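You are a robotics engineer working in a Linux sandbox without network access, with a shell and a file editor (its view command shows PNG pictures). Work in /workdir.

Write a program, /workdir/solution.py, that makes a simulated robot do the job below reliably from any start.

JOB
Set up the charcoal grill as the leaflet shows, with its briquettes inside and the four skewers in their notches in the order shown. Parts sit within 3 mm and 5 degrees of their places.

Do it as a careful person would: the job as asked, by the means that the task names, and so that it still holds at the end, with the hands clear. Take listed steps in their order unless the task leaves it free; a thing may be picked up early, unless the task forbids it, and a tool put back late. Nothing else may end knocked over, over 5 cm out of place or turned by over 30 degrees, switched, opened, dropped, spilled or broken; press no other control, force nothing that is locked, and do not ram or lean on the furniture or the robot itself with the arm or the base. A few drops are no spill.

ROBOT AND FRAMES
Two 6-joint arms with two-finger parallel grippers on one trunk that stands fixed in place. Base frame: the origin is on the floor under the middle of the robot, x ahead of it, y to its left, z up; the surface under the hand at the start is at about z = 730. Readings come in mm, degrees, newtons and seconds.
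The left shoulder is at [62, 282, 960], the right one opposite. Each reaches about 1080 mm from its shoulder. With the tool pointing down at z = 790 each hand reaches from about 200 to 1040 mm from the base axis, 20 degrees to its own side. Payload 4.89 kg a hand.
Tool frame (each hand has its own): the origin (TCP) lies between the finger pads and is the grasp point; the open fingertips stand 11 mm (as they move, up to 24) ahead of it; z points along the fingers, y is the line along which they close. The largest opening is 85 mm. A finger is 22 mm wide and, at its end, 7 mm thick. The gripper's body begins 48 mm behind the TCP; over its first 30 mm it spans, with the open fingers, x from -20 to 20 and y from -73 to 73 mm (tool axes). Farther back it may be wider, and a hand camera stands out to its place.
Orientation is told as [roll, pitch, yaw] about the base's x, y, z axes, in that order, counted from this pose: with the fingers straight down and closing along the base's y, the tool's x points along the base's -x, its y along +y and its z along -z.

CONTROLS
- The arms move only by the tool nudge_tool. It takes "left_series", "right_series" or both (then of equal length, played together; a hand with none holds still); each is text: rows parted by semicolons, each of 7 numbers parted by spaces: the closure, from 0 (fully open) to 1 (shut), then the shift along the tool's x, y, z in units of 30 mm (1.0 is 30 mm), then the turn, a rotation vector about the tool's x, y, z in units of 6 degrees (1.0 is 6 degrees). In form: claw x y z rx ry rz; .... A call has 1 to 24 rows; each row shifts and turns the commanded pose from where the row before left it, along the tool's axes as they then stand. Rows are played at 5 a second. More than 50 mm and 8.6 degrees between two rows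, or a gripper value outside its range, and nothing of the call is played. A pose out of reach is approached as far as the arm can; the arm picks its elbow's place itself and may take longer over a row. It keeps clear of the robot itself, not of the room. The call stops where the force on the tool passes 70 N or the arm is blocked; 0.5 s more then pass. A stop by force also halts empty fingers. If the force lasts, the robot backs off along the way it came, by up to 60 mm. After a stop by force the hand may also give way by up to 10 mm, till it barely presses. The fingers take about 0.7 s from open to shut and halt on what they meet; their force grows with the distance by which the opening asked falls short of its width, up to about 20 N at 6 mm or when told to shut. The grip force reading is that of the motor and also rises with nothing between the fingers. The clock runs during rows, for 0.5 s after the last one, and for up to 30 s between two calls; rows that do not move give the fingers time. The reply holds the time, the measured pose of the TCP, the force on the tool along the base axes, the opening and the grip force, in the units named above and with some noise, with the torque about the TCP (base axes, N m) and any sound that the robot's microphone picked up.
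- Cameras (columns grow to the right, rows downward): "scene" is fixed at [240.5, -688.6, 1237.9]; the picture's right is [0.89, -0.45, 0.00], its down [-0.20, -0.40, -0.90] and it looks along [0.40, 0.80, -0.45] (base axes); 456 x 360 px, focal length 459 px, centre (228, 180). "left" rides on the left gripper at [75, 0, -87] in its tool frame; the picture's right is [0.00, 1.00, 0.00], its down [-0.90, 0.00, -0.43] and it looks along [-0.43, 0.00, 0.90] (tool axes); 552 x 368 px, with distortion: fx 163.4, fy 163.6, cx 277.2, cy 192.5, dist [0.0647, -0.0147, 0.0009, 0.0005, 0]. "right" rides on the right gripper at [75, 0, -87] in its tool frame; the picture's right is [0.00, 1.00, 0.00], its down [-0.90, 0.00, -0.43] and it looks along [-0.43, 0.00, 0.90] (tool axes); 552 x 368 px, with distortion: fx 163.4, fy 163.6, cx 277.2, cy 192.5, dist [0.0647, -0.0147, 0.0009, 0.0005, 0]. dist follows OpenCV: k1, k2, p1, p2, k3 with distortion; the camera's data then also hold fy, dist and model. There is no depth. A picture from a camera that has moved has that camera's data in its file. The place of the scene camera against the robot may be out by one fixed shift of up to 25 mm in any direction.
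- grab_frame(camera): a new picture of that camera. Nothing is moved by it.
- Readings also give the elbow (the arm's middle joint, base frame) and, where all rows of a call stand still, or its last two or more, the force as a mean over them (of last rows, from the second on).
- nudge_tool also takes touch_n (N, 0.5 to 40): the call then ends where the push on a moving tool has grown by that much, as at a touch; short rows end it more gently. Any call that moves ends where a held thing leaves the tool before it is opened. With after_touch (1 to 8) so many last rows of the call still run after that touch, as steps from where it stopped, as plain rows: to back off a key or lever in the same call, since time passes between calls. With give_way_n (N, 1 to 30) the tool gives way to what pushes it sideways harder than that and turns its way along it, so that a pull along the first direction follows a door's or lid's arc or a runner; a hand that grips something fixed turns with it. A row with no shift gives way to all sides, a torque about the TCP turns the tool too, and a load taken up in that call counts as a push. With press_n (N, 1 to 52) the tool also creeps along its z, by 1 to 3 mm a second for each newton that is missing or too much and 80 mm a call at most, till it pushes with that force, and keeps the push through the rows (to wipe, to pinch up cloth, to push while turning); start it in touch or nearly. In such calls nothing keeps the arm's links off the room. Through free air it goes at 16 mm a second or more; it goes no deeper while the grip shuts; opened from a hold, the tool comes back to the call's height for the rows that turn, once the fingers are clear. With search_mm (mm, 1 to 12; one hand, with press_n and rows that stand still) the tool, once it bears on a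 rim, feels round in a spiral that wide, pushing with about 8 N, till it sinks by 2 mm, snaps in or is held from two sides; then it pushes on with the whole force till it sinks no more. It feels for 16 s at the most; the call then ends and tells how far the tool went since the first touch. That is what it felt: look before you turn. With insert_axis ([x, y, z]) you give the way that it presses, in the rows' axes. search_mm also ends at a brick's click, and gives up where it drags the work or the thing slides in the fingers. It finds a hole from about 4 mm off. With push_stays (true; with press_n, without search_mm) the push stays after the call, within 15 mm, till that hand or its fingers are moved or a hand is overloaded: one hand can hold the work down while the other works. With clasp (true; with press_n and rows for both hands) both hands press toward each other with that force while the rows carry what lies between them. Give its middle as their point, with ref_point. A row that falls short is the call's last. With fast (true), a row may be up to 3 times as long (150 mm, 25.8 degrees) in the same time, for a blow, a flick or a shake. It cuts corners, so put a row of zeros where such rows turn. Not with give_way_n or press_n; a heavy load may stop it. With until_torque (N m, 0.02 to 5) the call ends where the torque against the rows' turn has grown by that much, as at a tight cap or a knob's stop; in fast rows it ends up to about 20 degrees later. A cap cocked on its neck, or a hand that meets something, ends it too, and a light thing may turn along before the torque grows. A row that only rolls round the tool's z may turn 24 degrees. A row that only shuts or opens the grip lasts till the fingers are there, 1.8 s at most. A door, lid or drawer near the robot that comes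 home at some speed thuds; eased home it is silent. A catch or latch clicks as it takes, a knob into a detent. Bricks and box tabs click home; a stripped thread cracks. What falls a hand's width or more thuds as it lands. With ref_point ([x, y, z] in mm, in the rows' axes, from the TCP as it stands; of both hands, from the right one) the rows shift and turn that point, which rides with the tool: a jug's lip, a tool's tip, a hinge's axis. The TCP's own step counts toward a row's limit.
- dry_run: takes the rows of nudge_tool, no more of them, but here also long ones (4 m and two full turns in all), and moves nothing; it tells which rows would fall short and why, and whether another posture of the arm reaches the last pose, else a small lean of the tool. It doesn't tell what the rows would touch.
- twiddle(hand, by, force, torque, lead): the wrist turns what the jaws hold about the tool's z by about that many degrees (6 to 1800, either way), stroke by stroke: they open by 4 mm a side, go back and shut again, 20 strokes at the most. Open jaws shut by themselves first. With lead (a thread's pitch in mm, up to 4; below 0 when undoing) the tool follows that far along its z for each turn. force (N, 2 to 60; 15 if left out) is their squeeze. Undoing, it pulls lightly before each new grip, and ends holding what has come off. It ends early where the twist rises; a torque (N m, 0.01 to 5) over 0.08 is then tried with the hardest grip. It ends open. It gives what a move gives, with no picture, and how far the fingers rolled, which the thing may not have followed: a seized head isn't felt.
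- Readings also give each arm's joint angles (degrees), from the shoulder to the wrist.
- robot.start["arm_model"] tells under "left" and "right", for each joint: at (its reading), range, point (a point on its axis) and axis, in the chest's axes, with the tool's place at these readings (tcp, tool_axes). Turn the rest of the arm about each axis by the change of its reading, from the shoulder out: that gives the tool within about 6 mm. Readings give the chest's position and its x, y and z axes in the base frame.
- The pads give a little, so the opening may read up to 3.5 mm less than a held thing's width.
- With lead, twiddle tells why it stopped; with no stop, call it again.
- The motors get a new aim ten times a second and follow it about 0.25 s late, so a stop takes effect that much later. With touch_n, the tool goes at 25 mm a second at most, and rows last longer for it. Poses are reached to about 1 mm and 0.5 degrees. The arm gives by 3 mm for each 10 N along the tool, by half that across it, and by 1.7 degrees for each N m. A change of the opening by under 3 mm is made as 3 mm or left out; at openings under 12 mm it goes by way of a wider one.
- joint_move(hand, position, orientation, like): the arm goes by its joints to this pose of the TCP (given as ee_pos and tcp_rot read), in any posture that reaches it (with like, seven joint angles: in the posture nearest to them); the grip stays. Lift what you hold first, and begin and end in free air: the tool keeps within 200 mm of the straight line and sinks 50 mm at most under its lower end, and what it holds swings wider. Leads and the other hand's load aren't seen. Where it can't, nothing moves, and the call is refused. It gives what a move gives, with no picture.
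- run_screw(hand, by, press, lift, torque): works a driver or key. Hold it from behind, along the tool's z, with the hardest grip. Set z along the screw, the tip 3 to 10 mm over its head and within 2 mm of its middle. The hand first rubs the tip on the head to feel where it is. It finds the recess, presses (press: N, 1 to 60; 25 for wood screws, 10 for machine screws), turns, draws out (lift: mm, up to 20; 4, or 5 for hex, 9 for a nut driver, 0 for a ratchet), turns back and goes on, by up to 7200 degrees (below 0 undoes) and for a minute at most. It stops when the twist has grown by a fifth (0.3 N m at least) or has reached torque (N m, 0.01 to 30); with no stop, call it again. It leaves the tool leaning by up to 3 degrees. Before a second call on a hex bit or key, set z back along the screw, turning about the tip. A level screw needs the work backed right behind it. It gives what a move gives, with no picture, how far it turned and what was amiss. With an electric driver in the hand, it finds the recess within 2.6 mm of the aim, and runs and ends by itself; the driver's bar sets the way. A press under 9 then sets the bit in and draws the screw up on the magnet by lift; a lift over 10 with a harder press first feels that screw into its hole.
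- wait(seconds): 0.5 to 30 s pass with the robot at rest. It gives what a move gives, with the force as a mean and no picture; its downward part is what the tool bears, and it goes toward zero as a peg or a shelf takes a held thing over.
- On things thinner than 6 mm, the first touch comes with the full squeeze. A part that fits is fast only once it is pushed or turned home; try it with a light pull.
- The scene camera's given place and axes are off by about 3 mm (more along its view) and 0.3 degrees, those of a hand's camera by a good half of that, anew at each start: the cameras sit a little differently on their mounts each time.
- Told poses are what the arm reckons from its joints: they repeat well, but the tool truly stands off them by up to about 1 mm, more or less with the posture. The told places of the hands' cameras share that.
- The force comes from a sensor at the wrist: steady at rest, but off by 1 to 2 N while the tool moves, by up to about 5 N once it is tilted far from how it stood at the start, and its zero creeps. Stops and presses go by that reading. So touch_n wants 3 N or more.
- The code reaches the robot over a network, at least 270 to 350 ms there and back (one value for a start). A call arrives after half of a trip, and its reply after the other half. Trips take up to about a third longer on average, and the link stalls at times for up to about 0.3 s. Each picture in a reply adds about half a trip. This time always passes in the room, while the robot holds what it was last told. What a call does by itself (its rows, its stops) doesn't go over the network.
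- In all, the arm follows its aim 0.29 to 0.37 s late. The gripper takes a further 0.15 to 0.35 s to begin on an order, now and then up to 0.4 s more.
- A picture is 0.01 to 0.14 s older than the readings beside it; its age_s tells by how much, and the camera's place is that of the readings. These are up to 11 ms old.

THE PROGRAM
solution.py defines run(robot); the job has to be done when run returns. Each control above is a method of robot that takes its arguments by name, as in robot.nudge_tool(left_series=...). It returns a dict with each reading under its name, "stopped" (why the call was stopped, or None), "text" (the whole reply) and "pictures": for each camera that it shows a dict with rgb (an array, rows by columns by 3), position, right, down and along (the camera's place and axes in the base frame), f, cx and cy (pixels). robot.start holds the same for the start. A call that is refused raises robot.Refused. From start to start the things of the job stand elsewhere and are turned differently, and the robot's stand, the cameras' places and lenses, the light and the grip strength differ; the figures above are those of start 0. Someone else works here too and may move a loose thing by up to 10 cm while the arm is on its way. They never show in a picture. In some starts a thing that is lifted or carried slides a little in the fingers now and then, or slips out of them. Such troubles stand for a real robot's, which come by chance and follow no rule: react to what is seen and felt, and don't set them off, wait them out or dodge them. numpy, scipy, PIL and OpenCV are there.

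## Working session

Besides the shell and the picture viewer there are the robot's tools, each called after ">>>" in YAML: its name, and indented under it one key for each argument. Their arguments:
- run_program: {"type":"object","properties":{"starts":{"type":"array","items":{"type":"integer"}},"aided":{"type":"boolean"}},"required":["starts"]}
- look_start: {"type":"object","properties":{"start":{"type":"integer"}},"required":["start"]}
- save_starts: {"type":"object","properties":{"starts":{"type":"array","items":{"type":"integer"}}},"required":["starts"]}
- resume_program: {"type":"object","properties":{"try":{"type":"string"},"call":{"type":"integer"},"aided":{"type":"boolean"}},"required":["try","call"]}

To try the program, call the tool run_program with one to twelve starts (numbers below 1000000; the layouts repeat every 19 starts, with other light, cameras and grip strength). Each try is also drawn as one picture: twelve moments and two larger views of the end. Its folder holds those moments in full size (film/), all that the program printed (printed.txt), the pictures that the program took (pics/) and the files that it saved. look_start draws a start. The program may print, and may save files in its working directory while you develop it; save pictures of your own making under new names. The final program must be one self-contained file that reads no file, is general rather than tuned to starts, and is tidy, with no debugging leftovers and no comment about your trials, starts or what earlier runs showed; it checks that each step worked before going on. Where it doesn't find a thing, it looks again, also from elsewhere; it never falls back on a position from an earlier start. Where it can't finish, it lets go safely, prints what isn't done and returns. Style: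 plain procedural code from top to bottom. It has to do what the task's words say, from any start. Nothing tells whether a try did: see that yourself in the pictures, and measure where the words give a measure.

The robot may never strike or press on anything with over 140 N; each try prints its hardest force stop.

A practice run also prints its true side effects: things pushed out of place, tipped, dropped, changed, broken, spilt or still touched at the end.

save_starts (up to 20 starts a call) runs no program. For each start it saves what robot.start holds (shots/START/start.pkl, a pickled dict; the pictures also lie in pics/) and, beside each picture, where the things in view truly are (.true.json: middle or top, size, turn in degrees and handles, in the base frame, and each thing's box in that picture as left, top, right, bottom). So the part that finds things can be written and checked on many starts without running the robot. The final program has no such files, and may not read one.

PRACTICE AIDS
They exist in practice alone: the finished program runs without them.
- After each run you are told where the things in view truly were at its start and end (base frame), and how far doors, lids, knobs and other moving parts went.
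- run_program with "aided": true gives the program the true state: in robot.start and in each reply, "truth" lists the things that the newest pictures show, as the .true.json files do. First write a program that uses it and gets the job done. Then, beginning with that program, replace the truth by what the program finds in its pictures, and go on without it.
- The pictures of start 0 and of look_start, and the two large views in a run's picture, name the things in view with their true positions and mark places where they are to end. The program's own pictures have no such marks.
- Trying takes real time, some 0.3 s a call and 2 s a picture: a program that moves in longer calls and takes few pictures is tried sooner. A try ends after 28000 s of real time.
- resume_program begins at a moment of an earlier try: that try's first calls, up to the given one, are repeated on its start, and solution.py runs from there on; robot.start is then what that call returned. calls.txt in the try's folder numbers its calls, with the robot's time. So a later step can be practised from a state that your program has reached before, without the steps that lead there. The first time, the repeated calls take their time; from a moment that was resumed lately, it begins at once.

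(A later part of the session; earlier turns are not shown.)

```bash
cd /workdir && ls && cat build.sh && wc -l src/* dev/* && cat src/a_head.py src/b_parts.py
```

```text
base11.pkl
base11b.pkl
build.sh
core.py
dev
fit0.py
geo.py
grip.pkl
lib0.py
m_base.py
m_grip.py
mont.py
pics
runs
shots
solution.py
src
start0
t.py
t2.py
t3.py
t4.py
tmp
up.py
#!/bin/sh
cd /workdir; cat src/[a-y]_*.py > core.py
if [ "$1" = final ]; then cp core.py solution.py; else cat core.py dev/harness.py > solution.py; fi
python -c "import ast;ast.parse(open('/workdir/solution.py').read())"; wc -l core.py
  117 src/a_head.py
   99 src/b_parts.py
   74 src/c_camera.py
  125 src/d_fit.py
  108 src/e_search.py
  172 src/f_motion.py
  326 src/g_task.py
    9 dev/cache.py
   44 dev/collect.py
    9 dev/data.py
   55 dev/harness.py
   30 dev/lab.py
 1168 total
"""Sets up the charcoal grill as its leaflet shows.

Lengths are in mm and angles in degrees. Poses are 4 x 4 matrices. A hand's frame has its origin at the TCP, z pointing
from the fingertips to the wrist and y along the closing line. A part's frame lies in the middle of its underside.
"""
import cv2
import numpy as np
from scipy.optimize import least_squares
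from scipy.spatial import ConvexHull
from scipy.spatial.transform import Rotation

TABLE = 730.0
TABLE_DEPTH, TABLE_WIDTH = 714.0, 968.0
SIDE = {'left': 1, 'right': -1}
FULL_OPENING = 85.0

state = {}


# ---------------------------------------------------------------- poses and convex solids

def pose(x=0.0, y=0.0, z=0.0, yaw=0.0, pitch=0.0, roll=0.0):
    result = np.eye(4)
    result[:3, :3] = Rotation.from_euler('xyz', [roll, pitch, yaw], degrees=True).as_matrix()
    result[:3, 3] = x, y, z
    return result


def nudged(frame, change):
    """The frame shifted by change[:3] and turned by the rotation vector change[3:], both in its own axes."""
    step = np.eye(4)
    step[:3, :3] = cv2.Rodrigues(np.radians(np.asarray(change[3:], float)))[0]
    step[:3, 3] = change[:3]
    return frame @ step


def change_between(first, second):
    step = inverse(first) @ second
    return np.r_[step[:3, 3], Rotation.from_matrix(step[:3, :3]).as_rotvec(degrees=True)]


def inverse(frame):
    return np.linalg.inv(frame)


def carried(frame, points):
    return np.asarray(points, float) @ frame[:3, :3].T + frame[:3, 3]


def raised(frame, height):
    return pose(z=height) @ frame


def yaw_of(frame):
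    return np.degrees(np.arctan2(frame[1, 0], frame[0, 0]))


def unit(vectors):
    return vectors / np.maximum(np.linalg.norm(vectors, axis=-1, keepdims=True), 1e-9)


def solid(corners):
    """The convex hull of the corners, with its face planes and its edges as (corner, corner, face, face)."""
    corners = np.asarray(corners, float)
    hull = ConvexHull(corners)
    same = (hull.equations[:, :3] @ hull.equations[:, :3].T > 0.99999).argmax(1)
    kept, face = np.unique(same, return_inverse=True)
    edges = [(*np.delete(hull.simplices[i], j), face[i], face[n])
             for i, neighbours in enumerate(hull.neighbors) for j, n in enumerate(neighbours)
             if n > i and face[n] != face[i]]
    return {'corners': corners, 'planes': hull.equations[kept], 'edges': np.array(edges)}


def slab(x0, x1, y0, y1, z):
    return [[x, y, z] for x in (x0, x1) for y in (y0, y1)]


def ring(x, y, radius, z, sides=12):
    return [[x + radius * np.cos(a), y + radius * np.sin(a), z] for a in np.arange(sides) * 2 * np.pi / sides]


def box(x0, x1, y0, y1, z0, z1):
    return solid(slab(x0, x1, y0, y1, z0) + slab(x0, x1, y0, y1, z1))


def mirrored(solids, x=False, y=False):
    signs = [[a, b, 1] for a in ((1, -1) if x else (1,)) for b in ((1, -1) if y else (1,))]
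    return [solid(each['corners'] * sign) for each in solids for sign in signs]


def placed(frame, solids):
    back = inverse(frame)
    return [dict(each, corners=carried(frame, each['corners']), planes=each['planes'] @ back) for each in solids]


def first_hit(solids, origin, directions):
    """How far each ray, given by a unit vector, goes before it enters one of the solids."""
    nearest = np.full(len(directions), np.inf)
    for each in solids:
        planes, towards = each['planes'], unit(each['corners'] - origin)
        middle = unit(towards.sum(0))
        cone = (towards @ middle).min()
        near = np.flatnonzero(directions @ middle >= (cone if cone > 0 else -1))
        slope = directions[near] @ planes[:, :3].T
        reach = -(planes[:, :3] @ origin + planes[:, 3]) / np.where(slope == 0, 1e-12, slope)
        enter = np.where(slope < 0, reach, -np.inf).max(1)
        leave = np.where(slope >= 0, reach, np.inf).min(1)
        nearest[near] = np.minimum(nearest[near], np.where((enter < leave) & (enter > 0), enter, np.inf))
    return nearest


def clearance(balls, solids):
    """The least gap between the balls, given as rows of (x, y, z, radius), and the solids."""
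    gaps = [((balls[:, :3] @ each['planes'][:, :3].T + each['planes'][:, 3]).max(1) - balls[:, 3]).min()
            for each in solids]
    return min(gaps, default=np.inf)


# ---------------------------------------------------------------- the things on the table

def kind(solids, colour, spread, turns=(0, 180)):
    """A model. Its colour is (brightness, red over green, green over blue), as logarithms against the table's."""
    corners = np.vstack([each['corners'] for each in solids])
    return {'solids': solids, 'corners': corners, 'hull': solid(corners), 'colour': np.array(colour),
            'spread': np.array(spread), 'turns': [pose(yaw=turn) for turn in turns]}


def base_solids():
    post = [box(92.8, 108.66, 42.64, 58.53, 18.4, 89.3),
            solid(ring(100.1, 50, 4, 89.3) + ring(100.1, 50, 4, 101.4) + ring(100.1, 50, 2.83, 102.5)),
            solid(slab(85.2, 92.8, 55.67, 58.53, 18.4) + slab(85.2, 92.8, 55.67, 58.53, 86.6)
                  + slab(85.2, 92.8, 57.15, 58.53, 89.3)),
            solid(slab(85.2, 92.8, 41.65, 44.5, 18.4) + slab(85.2, 92.8, 41.65, 44.5, 86.6)
                  + slab(85.2, 92.8, 41.65, 43.03, 89.3)),
            solid(slab(105.8, 108.66, 35.2, 42.64, 18.4) + slab(105.8, 108.66, 35.2, 42.64, 86.6)
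                  + slab(107.28, 108.66, 35.2, 42.64, 89.3)),
            solid(slab(91.64, 94.5, 35.2, 42.64, 18.4) + slab(91.64, 94.5, 35.2, 42.64, 86.6)
                  + slab(91.64, 93.02, 35.2, 42.64, 89.3))]
    return ([box(-118, 118, -68, 68, 12.4, 18.4)] + mirrored(post, x=True, y=True)
            + mirrored([box(-70, 70, 39.3, 41.3, 18.4, 23)], y=True)
            + mirrored([box(81.5, 83.5, -28, 28, 18.4, 23)], x=True)
            + mirrored([solid(ring(100, 51, 10, 0, 8) + ring(100, 51, 10, 12.4, 8))], x=True, y=True))


def pan_solids():
    return ([box(-78, 78, -36, 36, 0, 1.5)] + mirrored([box(-75, 75, 36, 38, 0, 17.7)], y=True)
            + mirrored([box(78, 80, -33, 33, 0, 17.7)], x=True))


def grate_solids():
    return (mirrored([box(-79.3, 79.3, 30.7, 37.1, 5.4, 13.8)], y=True)
            + [box(x - 1.35, x + 1.35, -30.7, 30.7, 5.4, 18.8) for x in np.arange(-2.5, 3) * 31.3]
            + [box(-78, 78, y - 1.75, y + 1.75, 5.4, 9) for y in (-18, 0, 18)]
            + mirrored([box(67.5, 72.5, 28, 33, 0, 5.4)], x=True, y=True))


def briquette_solids():
    return [solid([[x, y, 11.7 + z] for x, z, _ in ring(0, 0, 13.5, 0, 6) for y in (-28, 28)])]


def rail_solids():
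    teeth = [(x - 18.9, x + 18.9, x - 14.1, x + 14.1) for x in (-44, 0, 44)]
    teeth += [(69.2, 85.8, 74, 81.1), (-85.8, -69.2, -81.1, -74)]
    return ([box(-93.1, 93.1, -6.9, 6.9, 0, 5.8)]
            + mirrored([solid(ring(100, 0, 9.8, 0, 16) + ring(100, 0, 9.8, 5.8, 16))], x=True)
            + mirrored([solid(ring(100, 0, 5, 5.7) + ring(100, 0, 5, 5.85))], x=True)
            + [solid(slab(a, b, -1.9, 1.9, 5.8) + slab(c, d, -1.9, 1.9, 18)) for a, b, c, d in teeth])


def skewer_solids(pieces, pitch, along, across, high):
    """A stick along x, its point towards +x, with its food. The frame lies on the stick's axis."""
    stick = solid([[x, y, z] for y, z, _ in ring(0, 0, 2, 0, 10) for x in (-85, 78)] + [[85, 0, 0]])
    ball = np.array([[np.sin(a), y, z] for a in np.radians(np.arange(-78, 79, 26))
                     for y, z, _ in ring(0, 0, np.cos(a), 0, 14)])
    return [stick] + [solid(ball * [along, across, high] + [(i - (pieces - 1) / 2) * pitch, 0, 0]) for i in range(pieces)]


def rack_solids():
    return [box(-110, 110, -58, 58, 0, 8)] + mirrored([box(-110, 110, 6, 34, 8, 17.5), box(-110, 110, 46, 58, 8, 17.5)], y=True)


def tray_solids():
    teeth = [(x - 31, x + 31, x - 21, x + 21) for x in (-62, 0, 62)] + [(93, 111, 103, 111), (-111, -93, -111, -103)]
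    side = [box(-111, 111, 56, 64, 6, 25)] + [solid(slab(a, b, 56, 64, 25) + slab(c, d, 56, 64, 37)) for a, b, c, d in teeth]
    return [box(-111, 111, -64, 64, 0, 6)] + mirrored(side, y=True)


DARK, METAL = ((-1.05, 0.01, -0.02), (0.6, 0.1, 0.1)), ((0, 0, -0.02), (9, 0.08, 0.08))
CLAY, PAPER = ((-0.7, 0.52, 0.32), (0.9, 0.1, 0.13)), ((0.35, 0.02, 0.05), (0.3, 0.08, 0.08))
KINDS = {
    'base': kind(base_solids(), *DARK),
    'pan': kind(pan_solids(), *METAL),
    'grate': kind(grate_solids(), *DARK),
    'briquette': kind(briquette_solids(), (-1.2, 0.01, 0), (0.55, 0.1, 0.1)),
    'short wall': kind([box(-41.5, 41.5, -5, 5, 0, 70)], *CLAY),
    'long wall': kind([box(-91.5, 91.5, -5, 5, 0, 70)], *CLAY),
    'rail': kind(rail_solids(), *METAL),
    'tomato': kind(skewer_solids(3, 25.7, 12.9, 14.6, 14.6), (-0.5, 0.95, 0.47), (0.7, 0.28, 0.3), turns=(0,)),
    'shallot': kind(skewer_solids(3, 26, 12.8, 12.6, 12.4), (-0.3, 0.5, -0.18), (0.7, 0.15, 0.18), turns=(0,)),
    'garlic': kind(skewer_solids(5, 15, 7.7, 7.8, 7.8), (0.2, 0.1, 0.14), (0.55, 0.06, 0.09), turns=(0,)),
    'pepper': kind(skewer_solids(6, 12.4, 6.1, 15.6, 6.6), (-0.5, -0.35, 0.8), (0.7, 0.2, 0.3), turns=(0,)),
    'rack': kind(rack_solids(), (-0.8, 0.28, 0.3), (0.8, 0.1, 0.14)),
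    'tray': kind(tray_solids(), (-0.4, 0.2, 0.4), (0.7, 0.07, 0.16)),
    'leaflet foot': kind([solid(slab(0, 20, -210, 210, 1) + slab(20, 21, -210, 210, 35))], *PAPER),
    'leaflet': kind([solid(slab(0, 200, -210, 210, 0) + slab(147, 155, -210, 210, 267))], *PAPER),
}
WALL_SLOTS = [('short wall', pose(-60, -40, 8)), ('short wall', pose(60, -40, 8)),
              ('long wall', pose(0, 0, 8)), ('long wall', pose(0, 40, 8))]
KINDS['full rack'] = kind(rack_solids() + [placed(slot, KINDS[name]['solids'])[0] for name, slot in WALL_SLOTS],
                          (-0.7, 0.42, 0.31), (0.9, 0.18, 0.13))
SKEWERS = ('tomato', 'shallot', 'garlic', 'pepper')
HOLDER = {'short wall': 'rack', 'long wall': 'rack', **{name: 'tray' for name in SKEWERS}}
HEIGHT_IN = {'rack': 8.0, 'tray': 28.0, None: 0.0}
COUNTS = {'leaflet foot': 1, 'base': 1, **{name: 1 for name in SKEWERS}, 'tray': 1, 'full rack': 1,
          'grate': 1, 'briquette': 5, 'pan': 1, 'rail': 2}
```

```bash
cd /workdir && cat src/c_camera.py src/d_fit.py src/e_search.py
```

```text
# ---------------------------------------------------------------- the gripper and its camera

CAMERA_MOUNT = pose(-75, 0, 87, pitch=-25.55) @ pose(yaw=90, roll=180)
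# Edges of the left half of the fully open gripper, from which a camera's true mount is found.
GRIPPER_EDGES = np.array([
    [[-10.20, -44.49, -3.38], [-10.30, -44.44, 25.66]], [[11.85, -43.10, -3.11], [11.67, -43.02, 25.68]],
    [[-10.35, -48.26, 26.27], [-10.31, -43.94, 25.95]], [[-18.88, -30.11, 48.71], [-18.90, -22.33, 57.79]],
    [[-11.31, -14.26, 49.45], [-11.30, -8.47, 49.47]], [[-11.32, -5.75, 49.99], [-11.32, -0.60, 51.39]],
    [[-12.82, -73.15, 37.64], [-13.10, -69.82, 62.60]]])


def finger_reach(opening):
    """How far the fingertips stand ahead of the TCP."""
    return np.sqrt(57.5 ** 2 - (max(opening, 11.4) / 2 - 5.7) ** 2) - 33


def gripper_solids(opening):
    """The fingers and the palm, a little oversize."""
    y, tip = opening / 2, -finger_reach(opening)
    finger = [solid(slab(-12, 12, y - 1, y + 9, tip - 1) + slab(-12, 12, y - 1, y + 14, tip + 38)),
              solid(slab(-15, 15, y, y + 17, tip + 35) + slab(-15, 15, y, y + 35, tip + 44)
                    + slab(-15, 15, y, y + 35, tip + 58)),
              solid(slab(-21, 21, y, y + 16, tip + 37) + slab(-21, 21, y, y + 16, tip + 50) + slab(-21, 21, 5, 22, 83)),
              solid(slab(-15, 15, y + 12, y + 36, tip + 50) + slab(-15, 15, 25, 72, 85))]
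    return mirrored(finger, y=True) + [solid(slab(-14, 14, -24, 24, 47) + slab(-39, 39, -39, 39, 62) + slab(-39, 39, -39, 39, 95))]


def project(lens, points):
    """Pixels of points given in the camera's frame; points far outside the view land outside the picture."""
    depth = np.maximum(points[..., 2], 1e-3)
    x, y = points[..., 0] / depth, points[..., 1] / depth
    k1, k2, p1, p2, k3 = lens['dist']
    r2 = np.minimum(x * x + y * y, 4.3)
    scale = np.where(r2 < 4.3, 1 + r2 * (k1 + r2 * (k2 + r2 * k3)), 3)
    return np.stack([lens['cx'] + lens['f'] * (x * scale + 2 * p1 * x * y + p2 * (r2 + 2 * x * x)),
                     lens['cy'] + lens['fy'] * (y * scale + p1 * (r2 + 2 * y * y) + 2 * p2 * x * y)], -1)


def pixel_rays(lens, shape):
    """The ray of every second pixel, in the camera's frame."""
    rows, columns = np.mgrid[0:shape[0]:2, 0:shape[1]:2]
    matrix = np.array([[lens['f'], 0, lens['cx']], [0, lens['fy'], lens['cy']], [0, 0, 1]])
    flat = cv2.undistortPoints(np.stack([columns, rows], -1).reshape(-1, 1, 2).astype(float), matrix, np.array(lens['dist']))
    return unit(np.c_[flat[:, 0], np.ones(len(flat))]).reshape(*rows.shape, 3)


def make_view(hand, picture, where, opening):
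    """A picture with all that is needed to compare models with it; where is the hand's pose."""
    mount = state['mount'][hand]
    image = cv2.GaussianBlur(picture['rgb'].astype(np.float32), (0, 0), 0.6)
    lens = {key: picture[key] for key in ('f', 'fy', 'cx', 'cy', 'dist')}
    rays = pixel_rays(lens, image.shape)
    hidden = np.isfinite(first_hit(gripper_solids(opening), mount[:3, 3], rays.reshape(-1, 3) @ mount[:3, :3].T))
    free = cv2.resize(1 - hidden.reshape(rays.shape[:2]).astype(np.float32), image.shape[1::-1])
    free[:3] = free[-3:] = free[:, :3] = free[:, -3:] = 0
    red, green, blue = np.moveaxis(np.log(image + 6), 2, 0)
    tones = np.dstack([(red + green + blue) / 3, red - green, green - blue])
    seen = tones[free > 0.5]
    grey = seen[np.linalg.norm(seen[:, 1:] - state['white'].get(hand, np.median(seen[:, 1:], 0)), axis=1) < 0.1]
    table = np.r_[np.percentile(grey[:, 0], 65), np.median(grey[:, 1:], 0)]
    grain = np.median(np.linalg.norm(image[:200, 1:] - image[:200, :-1], axis=2)) / 1.73
    return {'hand': hand, 'where': where, 'mount': mount, 'camera': where @ mount, 'lens': lens, 'rays': rays, 'image': image,
            'free': free, 'tones': (tones - table).astype(np.float32), 'table': table, 'grain': grain}


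def sample(image, pixels):
    pixels = np.clip(pixels, -9, 9000).astype(np.float32)
    return cv2.remap(image, pixels[..., 0], pixels[..., 1], cv2.INTER_LINEAR)


def likeness(model, tones):
    return np.exp(-0.5 * np.minimum(((tones - model['colour']) / model['spread']) ** 4, 50).sum(-1))


# ---------------------------------------------------------------- fitting a model's edges to pictures

def visible_edges(solids, eye, spacing, blockers=()):
    """Points and directions of the outlines and sharp edges seen from the eye, about spacing (radians) apart."""
    starts, ends = [], []
    for each in solids:
        planes, (a, b, f, g) = each['planes'], each['edges'].T
        front = planes[:, :3] @ eye + planes[:, 3] > 0
        sharp = (planes[f, :3] * planes[g, :3]).sum(1) < 0.45
        shown = (front[f] != front[g]) | (front[f] & sharp)
        starts.append(each['corners'][a[shown]])
        ends.append(each['corners'][b[shown]])
    starts, ends = np.vstack(starts), np.vstack(ends)
    shares = np.r_[0, np.cumsum(np.linalg.norm(unit(starts - eye) - unit(ends - eye), axis=1) / spacing + 1e-9)]
    edge, along = np.divmod(np.interp(np.arange(0.5, shares[-1]), shares, np.arange(len(shares))), 1)
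    edge = edge.astype(int)
    points = starts[edge] + along[:, None] * (ends - starts)[edge]
    clear = first_hit([*solids, *blockers], eye, unit(points - eye)) > np.linalg.norm(points - eye, axis=1) - 0.4
    return points[clear], unit(ends - starts)[edge[clear]]


def edge_profiles(view, to_camera, points, directions, offsets):
    """For edge points: how they shift across the edge with the model's pose, and the picture's contrast at offsets."""
    lens = view['lens']
    pixels = project(lens, carried(to_camera, points))
    along = unit(project(lens, carried(to_camera, points + 0.1 * directions)) - pixels)
    across = along[:, ::-1] * [1, -1]
    shifts = np.stack([((project(lens, carried(nudged(to_camera, 0.02 * step), points)) - pixels) * across).sum(1) / 0.02
                       for step in np.eye(6)], 1)
    lines = pixels[:, None] + offsets[None, :, None] * across[:, None]
    contrast = sum(sample(view['image'], lines + side * along[:, None] + 0.6 * across[:, None])
                   - sample(view['image'], lines + side * along[:, None] - 0.6 * across[:, None]) for side in (-1, 0, 1))
    return shifts, np.linalg.norm(contrast, axis=2) / 6.24 / (1.5 + view['grain']), lines


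def align(shifts, contrast, offsets, slack, centre, widely):
    """The change of pose that brings the edge points onto the strongest contrast, and the share that then lies on some."""
    rows, step = np.arange(len(shifts)), offsets[1] - offsets[0]
    strength = contrast ** 2 / (1 + contrast ** 2)
    inner = contrast[:, 1:-1]
    peak = (inner >= contrast[:, :-2]) & (inner > contrast[:, 2:]) & (inner > 0.7)
    bend = np.minimum(contrast[:, :-2] - 2 * inner + contrast[:, 2:], -1e-6)
    peak_at = offsets[1:-1] + step * np.clip(0.5 * (contrast[:, :-2] - contrast[:, 2:]) / bend, -0.5, 0.5)
    change = np.zeros(6)
    if widely:
        ridges = (peak * (0.7 * strength[:, 1:-1] + 0.3 * inner / (inner + 5))).astype(np.float32)
        random = np.random.default_rng(0)
        for share in (1.0, 0.35, 0.12):
            width = max(0.7, np.median(np.abs(shifts) @ slack) * share / 6) / step
            reach = np.arange(-int(2 * width), int(2 * width) + 1)
            hills = np.max([np.roll(ridges, k, 1) * np.exp(-0.5 * (k / width) ** 2) for k in reach], 0)
            trials = np.vstack([change, change + share * slack * random.uniform(-1, 1, (1200, 6))])
            columns = np.clip(np.rint((trials @ shifts.T - offsets[1]) / step).astype(int), 0, hills.shape[1] - 1)
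            scores = hills[rows, columns].mean(1) - 0.01 * (((trials - centre) / slack) ** 2).sum(1)
            change = trials[scores.argmax()]
    for width in (1.2, 0.8, 0.6, 0.5, 0.5, 0.5):
        misses = peak_at - (shifts @ change)[:, None]
        merit = peak * strength[:, 1:-1] * np.sqrt(inner) / (1 + (misses / width) ** 2)
        nearest = merit.argmax(1)
        miss = misses[rows, nearest]
        weight = (peak * strength[:, 1:-1])[rows, nearest] / (1 + (miss / width) ** 2) ** 2
        weighted = shifts.T * weight * min(2.0, 600 / len(rows))
        change = change + np.linalg.solve(weighted @ shifts + np.diag(slack ** -2.0), weighted @ miss + (centre - change) / slack ** 2)
    return change, np.mean(peak[rows, nearest] & (np.abs(miss) < 0.9))


def fit_edges(edges_seen, guess, views, slack):
    """Fits a pose, within about the slack (three shifts, three turns, in its own axes), to the views.

    edges_seen(frame, eye) gives a model's edge points and directions. Returns the pose and the share of edges found.
    """
    frame, slack, found = guess, np.array(slack, float), 0.0
    for widely in (True, False):
        tracks = []
        for view in views:
            to_camera = inverse(view['camera']) @ frame
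            points, directions = edges_seen(frame, inverse(to_camera)[:3, 3])
            shown = sample(view['free'], project(view['lens'], carried(to_camera, points))[None])[0] > 0.9 if len(points) else []
            if np.sum(shown) >= 8:
                tracks.append((view, to_camera, points[shown], directions[shown]))
        if not tracks:
            return guess, 0.0
        probe = np.vstack([edge_profiles(*track, np.zeros(1))[0] for track in tracks])
        reach = min(45, np.percentile(np.linalg.norm(probe * slack, axis=1), 90)) + 3 if widely else 3
        offsets = np.arange(-reach, reach + 0.1, 0.4)
        shifts, contrast, _ = map(np.vstack, zip(*[edge_profiles(*track, offsets) for track in tracks]))
        change, found = align(shifts, contrast, offsets, slack, change_between(frame, guess), widely)
        frame = nudged(frame, change)
    return frame, found


def fit(name, guess, views, slack, blockers=(), pivot=np.eye(4)):
    """Fits a thing's pose to the views. The slack counts in the axes of the pivot, a frame on the thing."""
    solids, spacing = placed(inverse(pivot), KINDS[name]['solids']), 0.012 * np.sqrt(len(views))
    frame, found = fit_edges(lambda frame, eye: visible_edges(solids, eye, spacing, placed(inverse(frame), blockers)),
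                             guess @ pivot, views, slack)
    return frame @ inverse(pivot), found


def colour_share(name, frame, views, blockers=()):
    """How much of what should show the thing in the views has its colour."""
    model, shares = KINDS[name], []
    for view in views:
        to_model = inverse(frame) @ view['camera']
        eye, rays = to_model[:3, 3], view['rays'] @ to_model[:3, :3].T
        widest = (unit(model['corners'] - eye) @ unit(-eye)).min()
        near = (rays @ unit(-eye) > widest) & (view['free'][::2, ::2] > 0.9)
        depth = first_hit(model['solids'], eye, rays[near])
        hit = np.isfinite(depth)
        shown = depth[hit] < first_hit(placed(inverse(frame), blockers), eye, rays[near][hit])
        shares.extend(likeness(model, view['tones'][::2, ::2][near][hit][shown]))
    return np.mean(shares) if len(shares) > 5 else 0.0


def calibrate_camera(views):
    """The camera's mount, from where the fully open fingers show in its pictures."""
    edges = np.vstack([GRIPPER_EDGES, GRIPPER_EDGES * [1, -1, 1]])
    edges = carried(inverse(CAMERA_MOUNT), edges)
    points = np.vstack([edges[:, 0] + share * (edges[:, 1] - edges[:, 0]) for share in np.arange(0.05, 1, 0.1)])
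    directions = np.tile(unit(edges[:, 1] - edges[:, 0]), (10, 1))
    bare = [dict(view, camera=np.eye(4), free=np.ones_like(view['free']), grain=view['grain'] - 0.7) for view in views]
    offset, found = fit_edges(lambda frame, eye: (points, directions), np.eye(4), bare, [5, 5, 9, 0.2, 0.2, 0.2])
    return CAMERA_MOUNT @ inverse(offset), found


# ---------------------------------------------------------------- searching the table

CELL = 2.0


def plan_view(views, bounds, height, model, known=()):
    """The views laid onto a level plane: per cell the edge direction (angle doubled, two layers) and the model's colour."""
    x0, x1, y0, y1 = bounds
    y, x = np.mgrid[y0:y1:CELL, x0:x1:CELL]
    points = np.dstack([x, y, np.full_like(x, height)])
    layers, weights = np.zeros((*x.shape, 3), np.float32), np.full(x.shape, 2e-3, np.float32)
    for view in views:
        seen = carried(inverse(view['camera']), points)
        pixels = project(view['lens'], seen)
        steepness = (view['camera'][2, 3] - height) / np.linalg.norm(seen, axis=2)
        covered = np.isfinite(first_hit(placed(inverse(view['camera']), known), np.zeros(3), view['rays'].reshape(-1, 3)))
        bare = sample(1 - covered.reshape(view['rays'].shape[:2]).astype(np.float32), pixels / 2)
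        weight = cv2.erode((sample(view['free'], pixels) * bare > 0.9).astype(np.float32), np.ones((5, 5))) * steepness ** 6
        tones = sample(view['tones'], pixels)
        smooth = cv2.GaussianBlur(tones * np.float32([1, 0.5, 0.5]), (0, 0), 0.5)
        dy, dx = np.gradient(smooth, axis=(0, 1))
        power = (dx * dx + dy * dy).sum(2) + 0.05 ** 2
        edges = np.dstack([(dx * dx - dy * dy).sum(2) / power, 2 * (dx * dy).sum(2) / power])
        layers += weight[..., None] * np.dstack([edges, np.maximum(likeness(model, tones) - likeness(model, np.zeros(3)), 0)])
        weights += weight
    return layers / weights[..., None]


def footprint(solids, origin, shape):
    cells = np.zeros(shape, np.uint8)
    for each in solids:
        cv2.fillConvexPoly(cells, cv2.convexHull(np.rint((each['corners'][:, :2] - origin) / CELL).astype(np.int32)), 1)
    return cells


def stencil(solids):
    """What plan_view shows of the solids, as weights for its three layers, and the height at which it shows best."""
    points, directions = visible_edges(solids, np.array([0, 0, 1e4]), 1e-4)
    level = np.percentile(points[:, 2], 40)
    near = np.abs(points[:, 2] - level) < 8
    half = int(np.linalg.norm(points[:, :2], axis=1).max() / CELL) + 8
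    doubled = -(directions[near, 0] + 1j * directions[near, 1]) ** 2
    edges = np.zeros((2 * half + 1, 2 * half + 1, 2), np.float32)
    columns, rows = (np.rint(points[near, :2] / CELL).astype(int) + half).T
    edges[rows, columns] = np.c_[doubled.real, doubled.imag]
    edges = cv2.GaussianBlur(edges, (0, 0), 0.8)
    inside = footprint(solids, (-half * CELL, -half * CELL), edges.shape[:2])
    around = cv2.dilate(inside, np.ones((11, 11))) - cv2.dilate(inside, np.ones((3, 3)))
    colour = inside / inside.sum() - around / around.sum()
    return np.dstack([edges / np.linalg.norm(edges, axis=2).sum(), colour]).astype(np.float32), level


def likely_places(name, rest, views, bounds, taken, count):
    """The best matches of a thing within the bounds; rest gives its height and how it lies, before it is turned."""
    weights, level = stencil(placed(rest, KINDS[name]['solids']))
    margin = weights.shape[0] // 2
    wider = np.array(bounds) + CELL * margin * np.array([-1, 1, -1, 1])
    layers = plan_view(views, wider, level, KINDS[name], taken)
    front, back, right, left = state['table']
    layers[footprint([box(front + 8, back, right + 14, left - 14, 0, 1)], wider[::2], layers.shape[:2]) == 0] = 0
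    layers = cv2.split(layers)
    yaws = np.arange(-90, 90, 3)
    scores = []
    for yaw in yaws:
        a, b, colour = cv2.split(cv2.warpAffine(weights, cv2.getRotationMatrix2D((margin, margin), -float(yaw), 1), weights.shape[:2]))
        cos, sin = np.float32([np.cos(np.radians(2 * yaw)), np.sin(np.radians(2 * yaw))])
        turned = (a * cos - b * sin, a * sin + b * cos, colour)
        scores.append(sum(cv2.matchTemplate(layer, part, cv2.TM_CCORR) for layer, part in zip(layers, turned)))
    best, best_yaw = np.max(scores, 0), yaws[np.argmax(scores, 0)]
    rows, columns = np.nonzero(best == cv2.dilate(best, np.ones((11, 11))))
    order = np.argsort(-best[rows, columns])[:count]
    return [(pose(bounds[0] + CELL * c, bounds[2] + CELL * r, 0, best_yaw[r, c]) @ rest, best[r, c])
            for r, c in zip(rows[order], columns[order])]


def nearest_views(views, frame, count=4):
    return sorted(views, key=lambda view: np.linalg.norm(view['camera'][:3, 3] - frame[:3, 3])
                  + 200 * (1 - sample(view['free'], project(view['lens'], carried(inverse(view['camera']) @ frame, [[[0, 0, 10]]])))[0, 0]))[:count]


def solids_of(things):
    return [each for thing in things for each in placed(thing['pose'], KINDS[thing['name']]['solids'])]


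def neighbours(things, frame, distance=260):
    return [thing for thing in things if np.linalg.norm(thing['pose'][:2, 3] - frame[:2, 3]) < distance]


def judge(name, guess, views, others, slack=(6, 6, 1, 0.3, 0.3, 4)):
    """The fitted pose, with the shares of the thing's edges and of its colour that the views then show."""
    views, blockers = nearest_views(views, guess), solids_of(neighbours(others, guess))
    frame, edges = fit(name, guess, views, slack, blockers)
    return frame, edges, colour_share(name, frame, views, blockers)


def find(name, views, bounds, others):
    """The thing's pose within the bounds (x0, x1, y0, y1), apart from the other things; None if it doesn't show."""
    rest = pose(z=TABLE + HEIGHT_IN[HOLDER.get(name)])
    taken = [placed(thing['pose'], [KINDS[thing['name']]['hull']])[0] for thing in others if HOLDER.get(name) != thing['name']]
    best, best_merit = None, 0
    for guess, match in likely_places(name, rest, views, bounds, taken, 4):
        for turn in KINDS[name]['turns'] if name == 'full rack' else [np.eye(4)]:
            frame, edges, colour = judge(name, guess @ turn, views, others)
            if edges > 0.45 and colour > 0.35 and match + edges + colour > best_merit:
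                best, best_merit = frame, match + edges + colour
    return best
```

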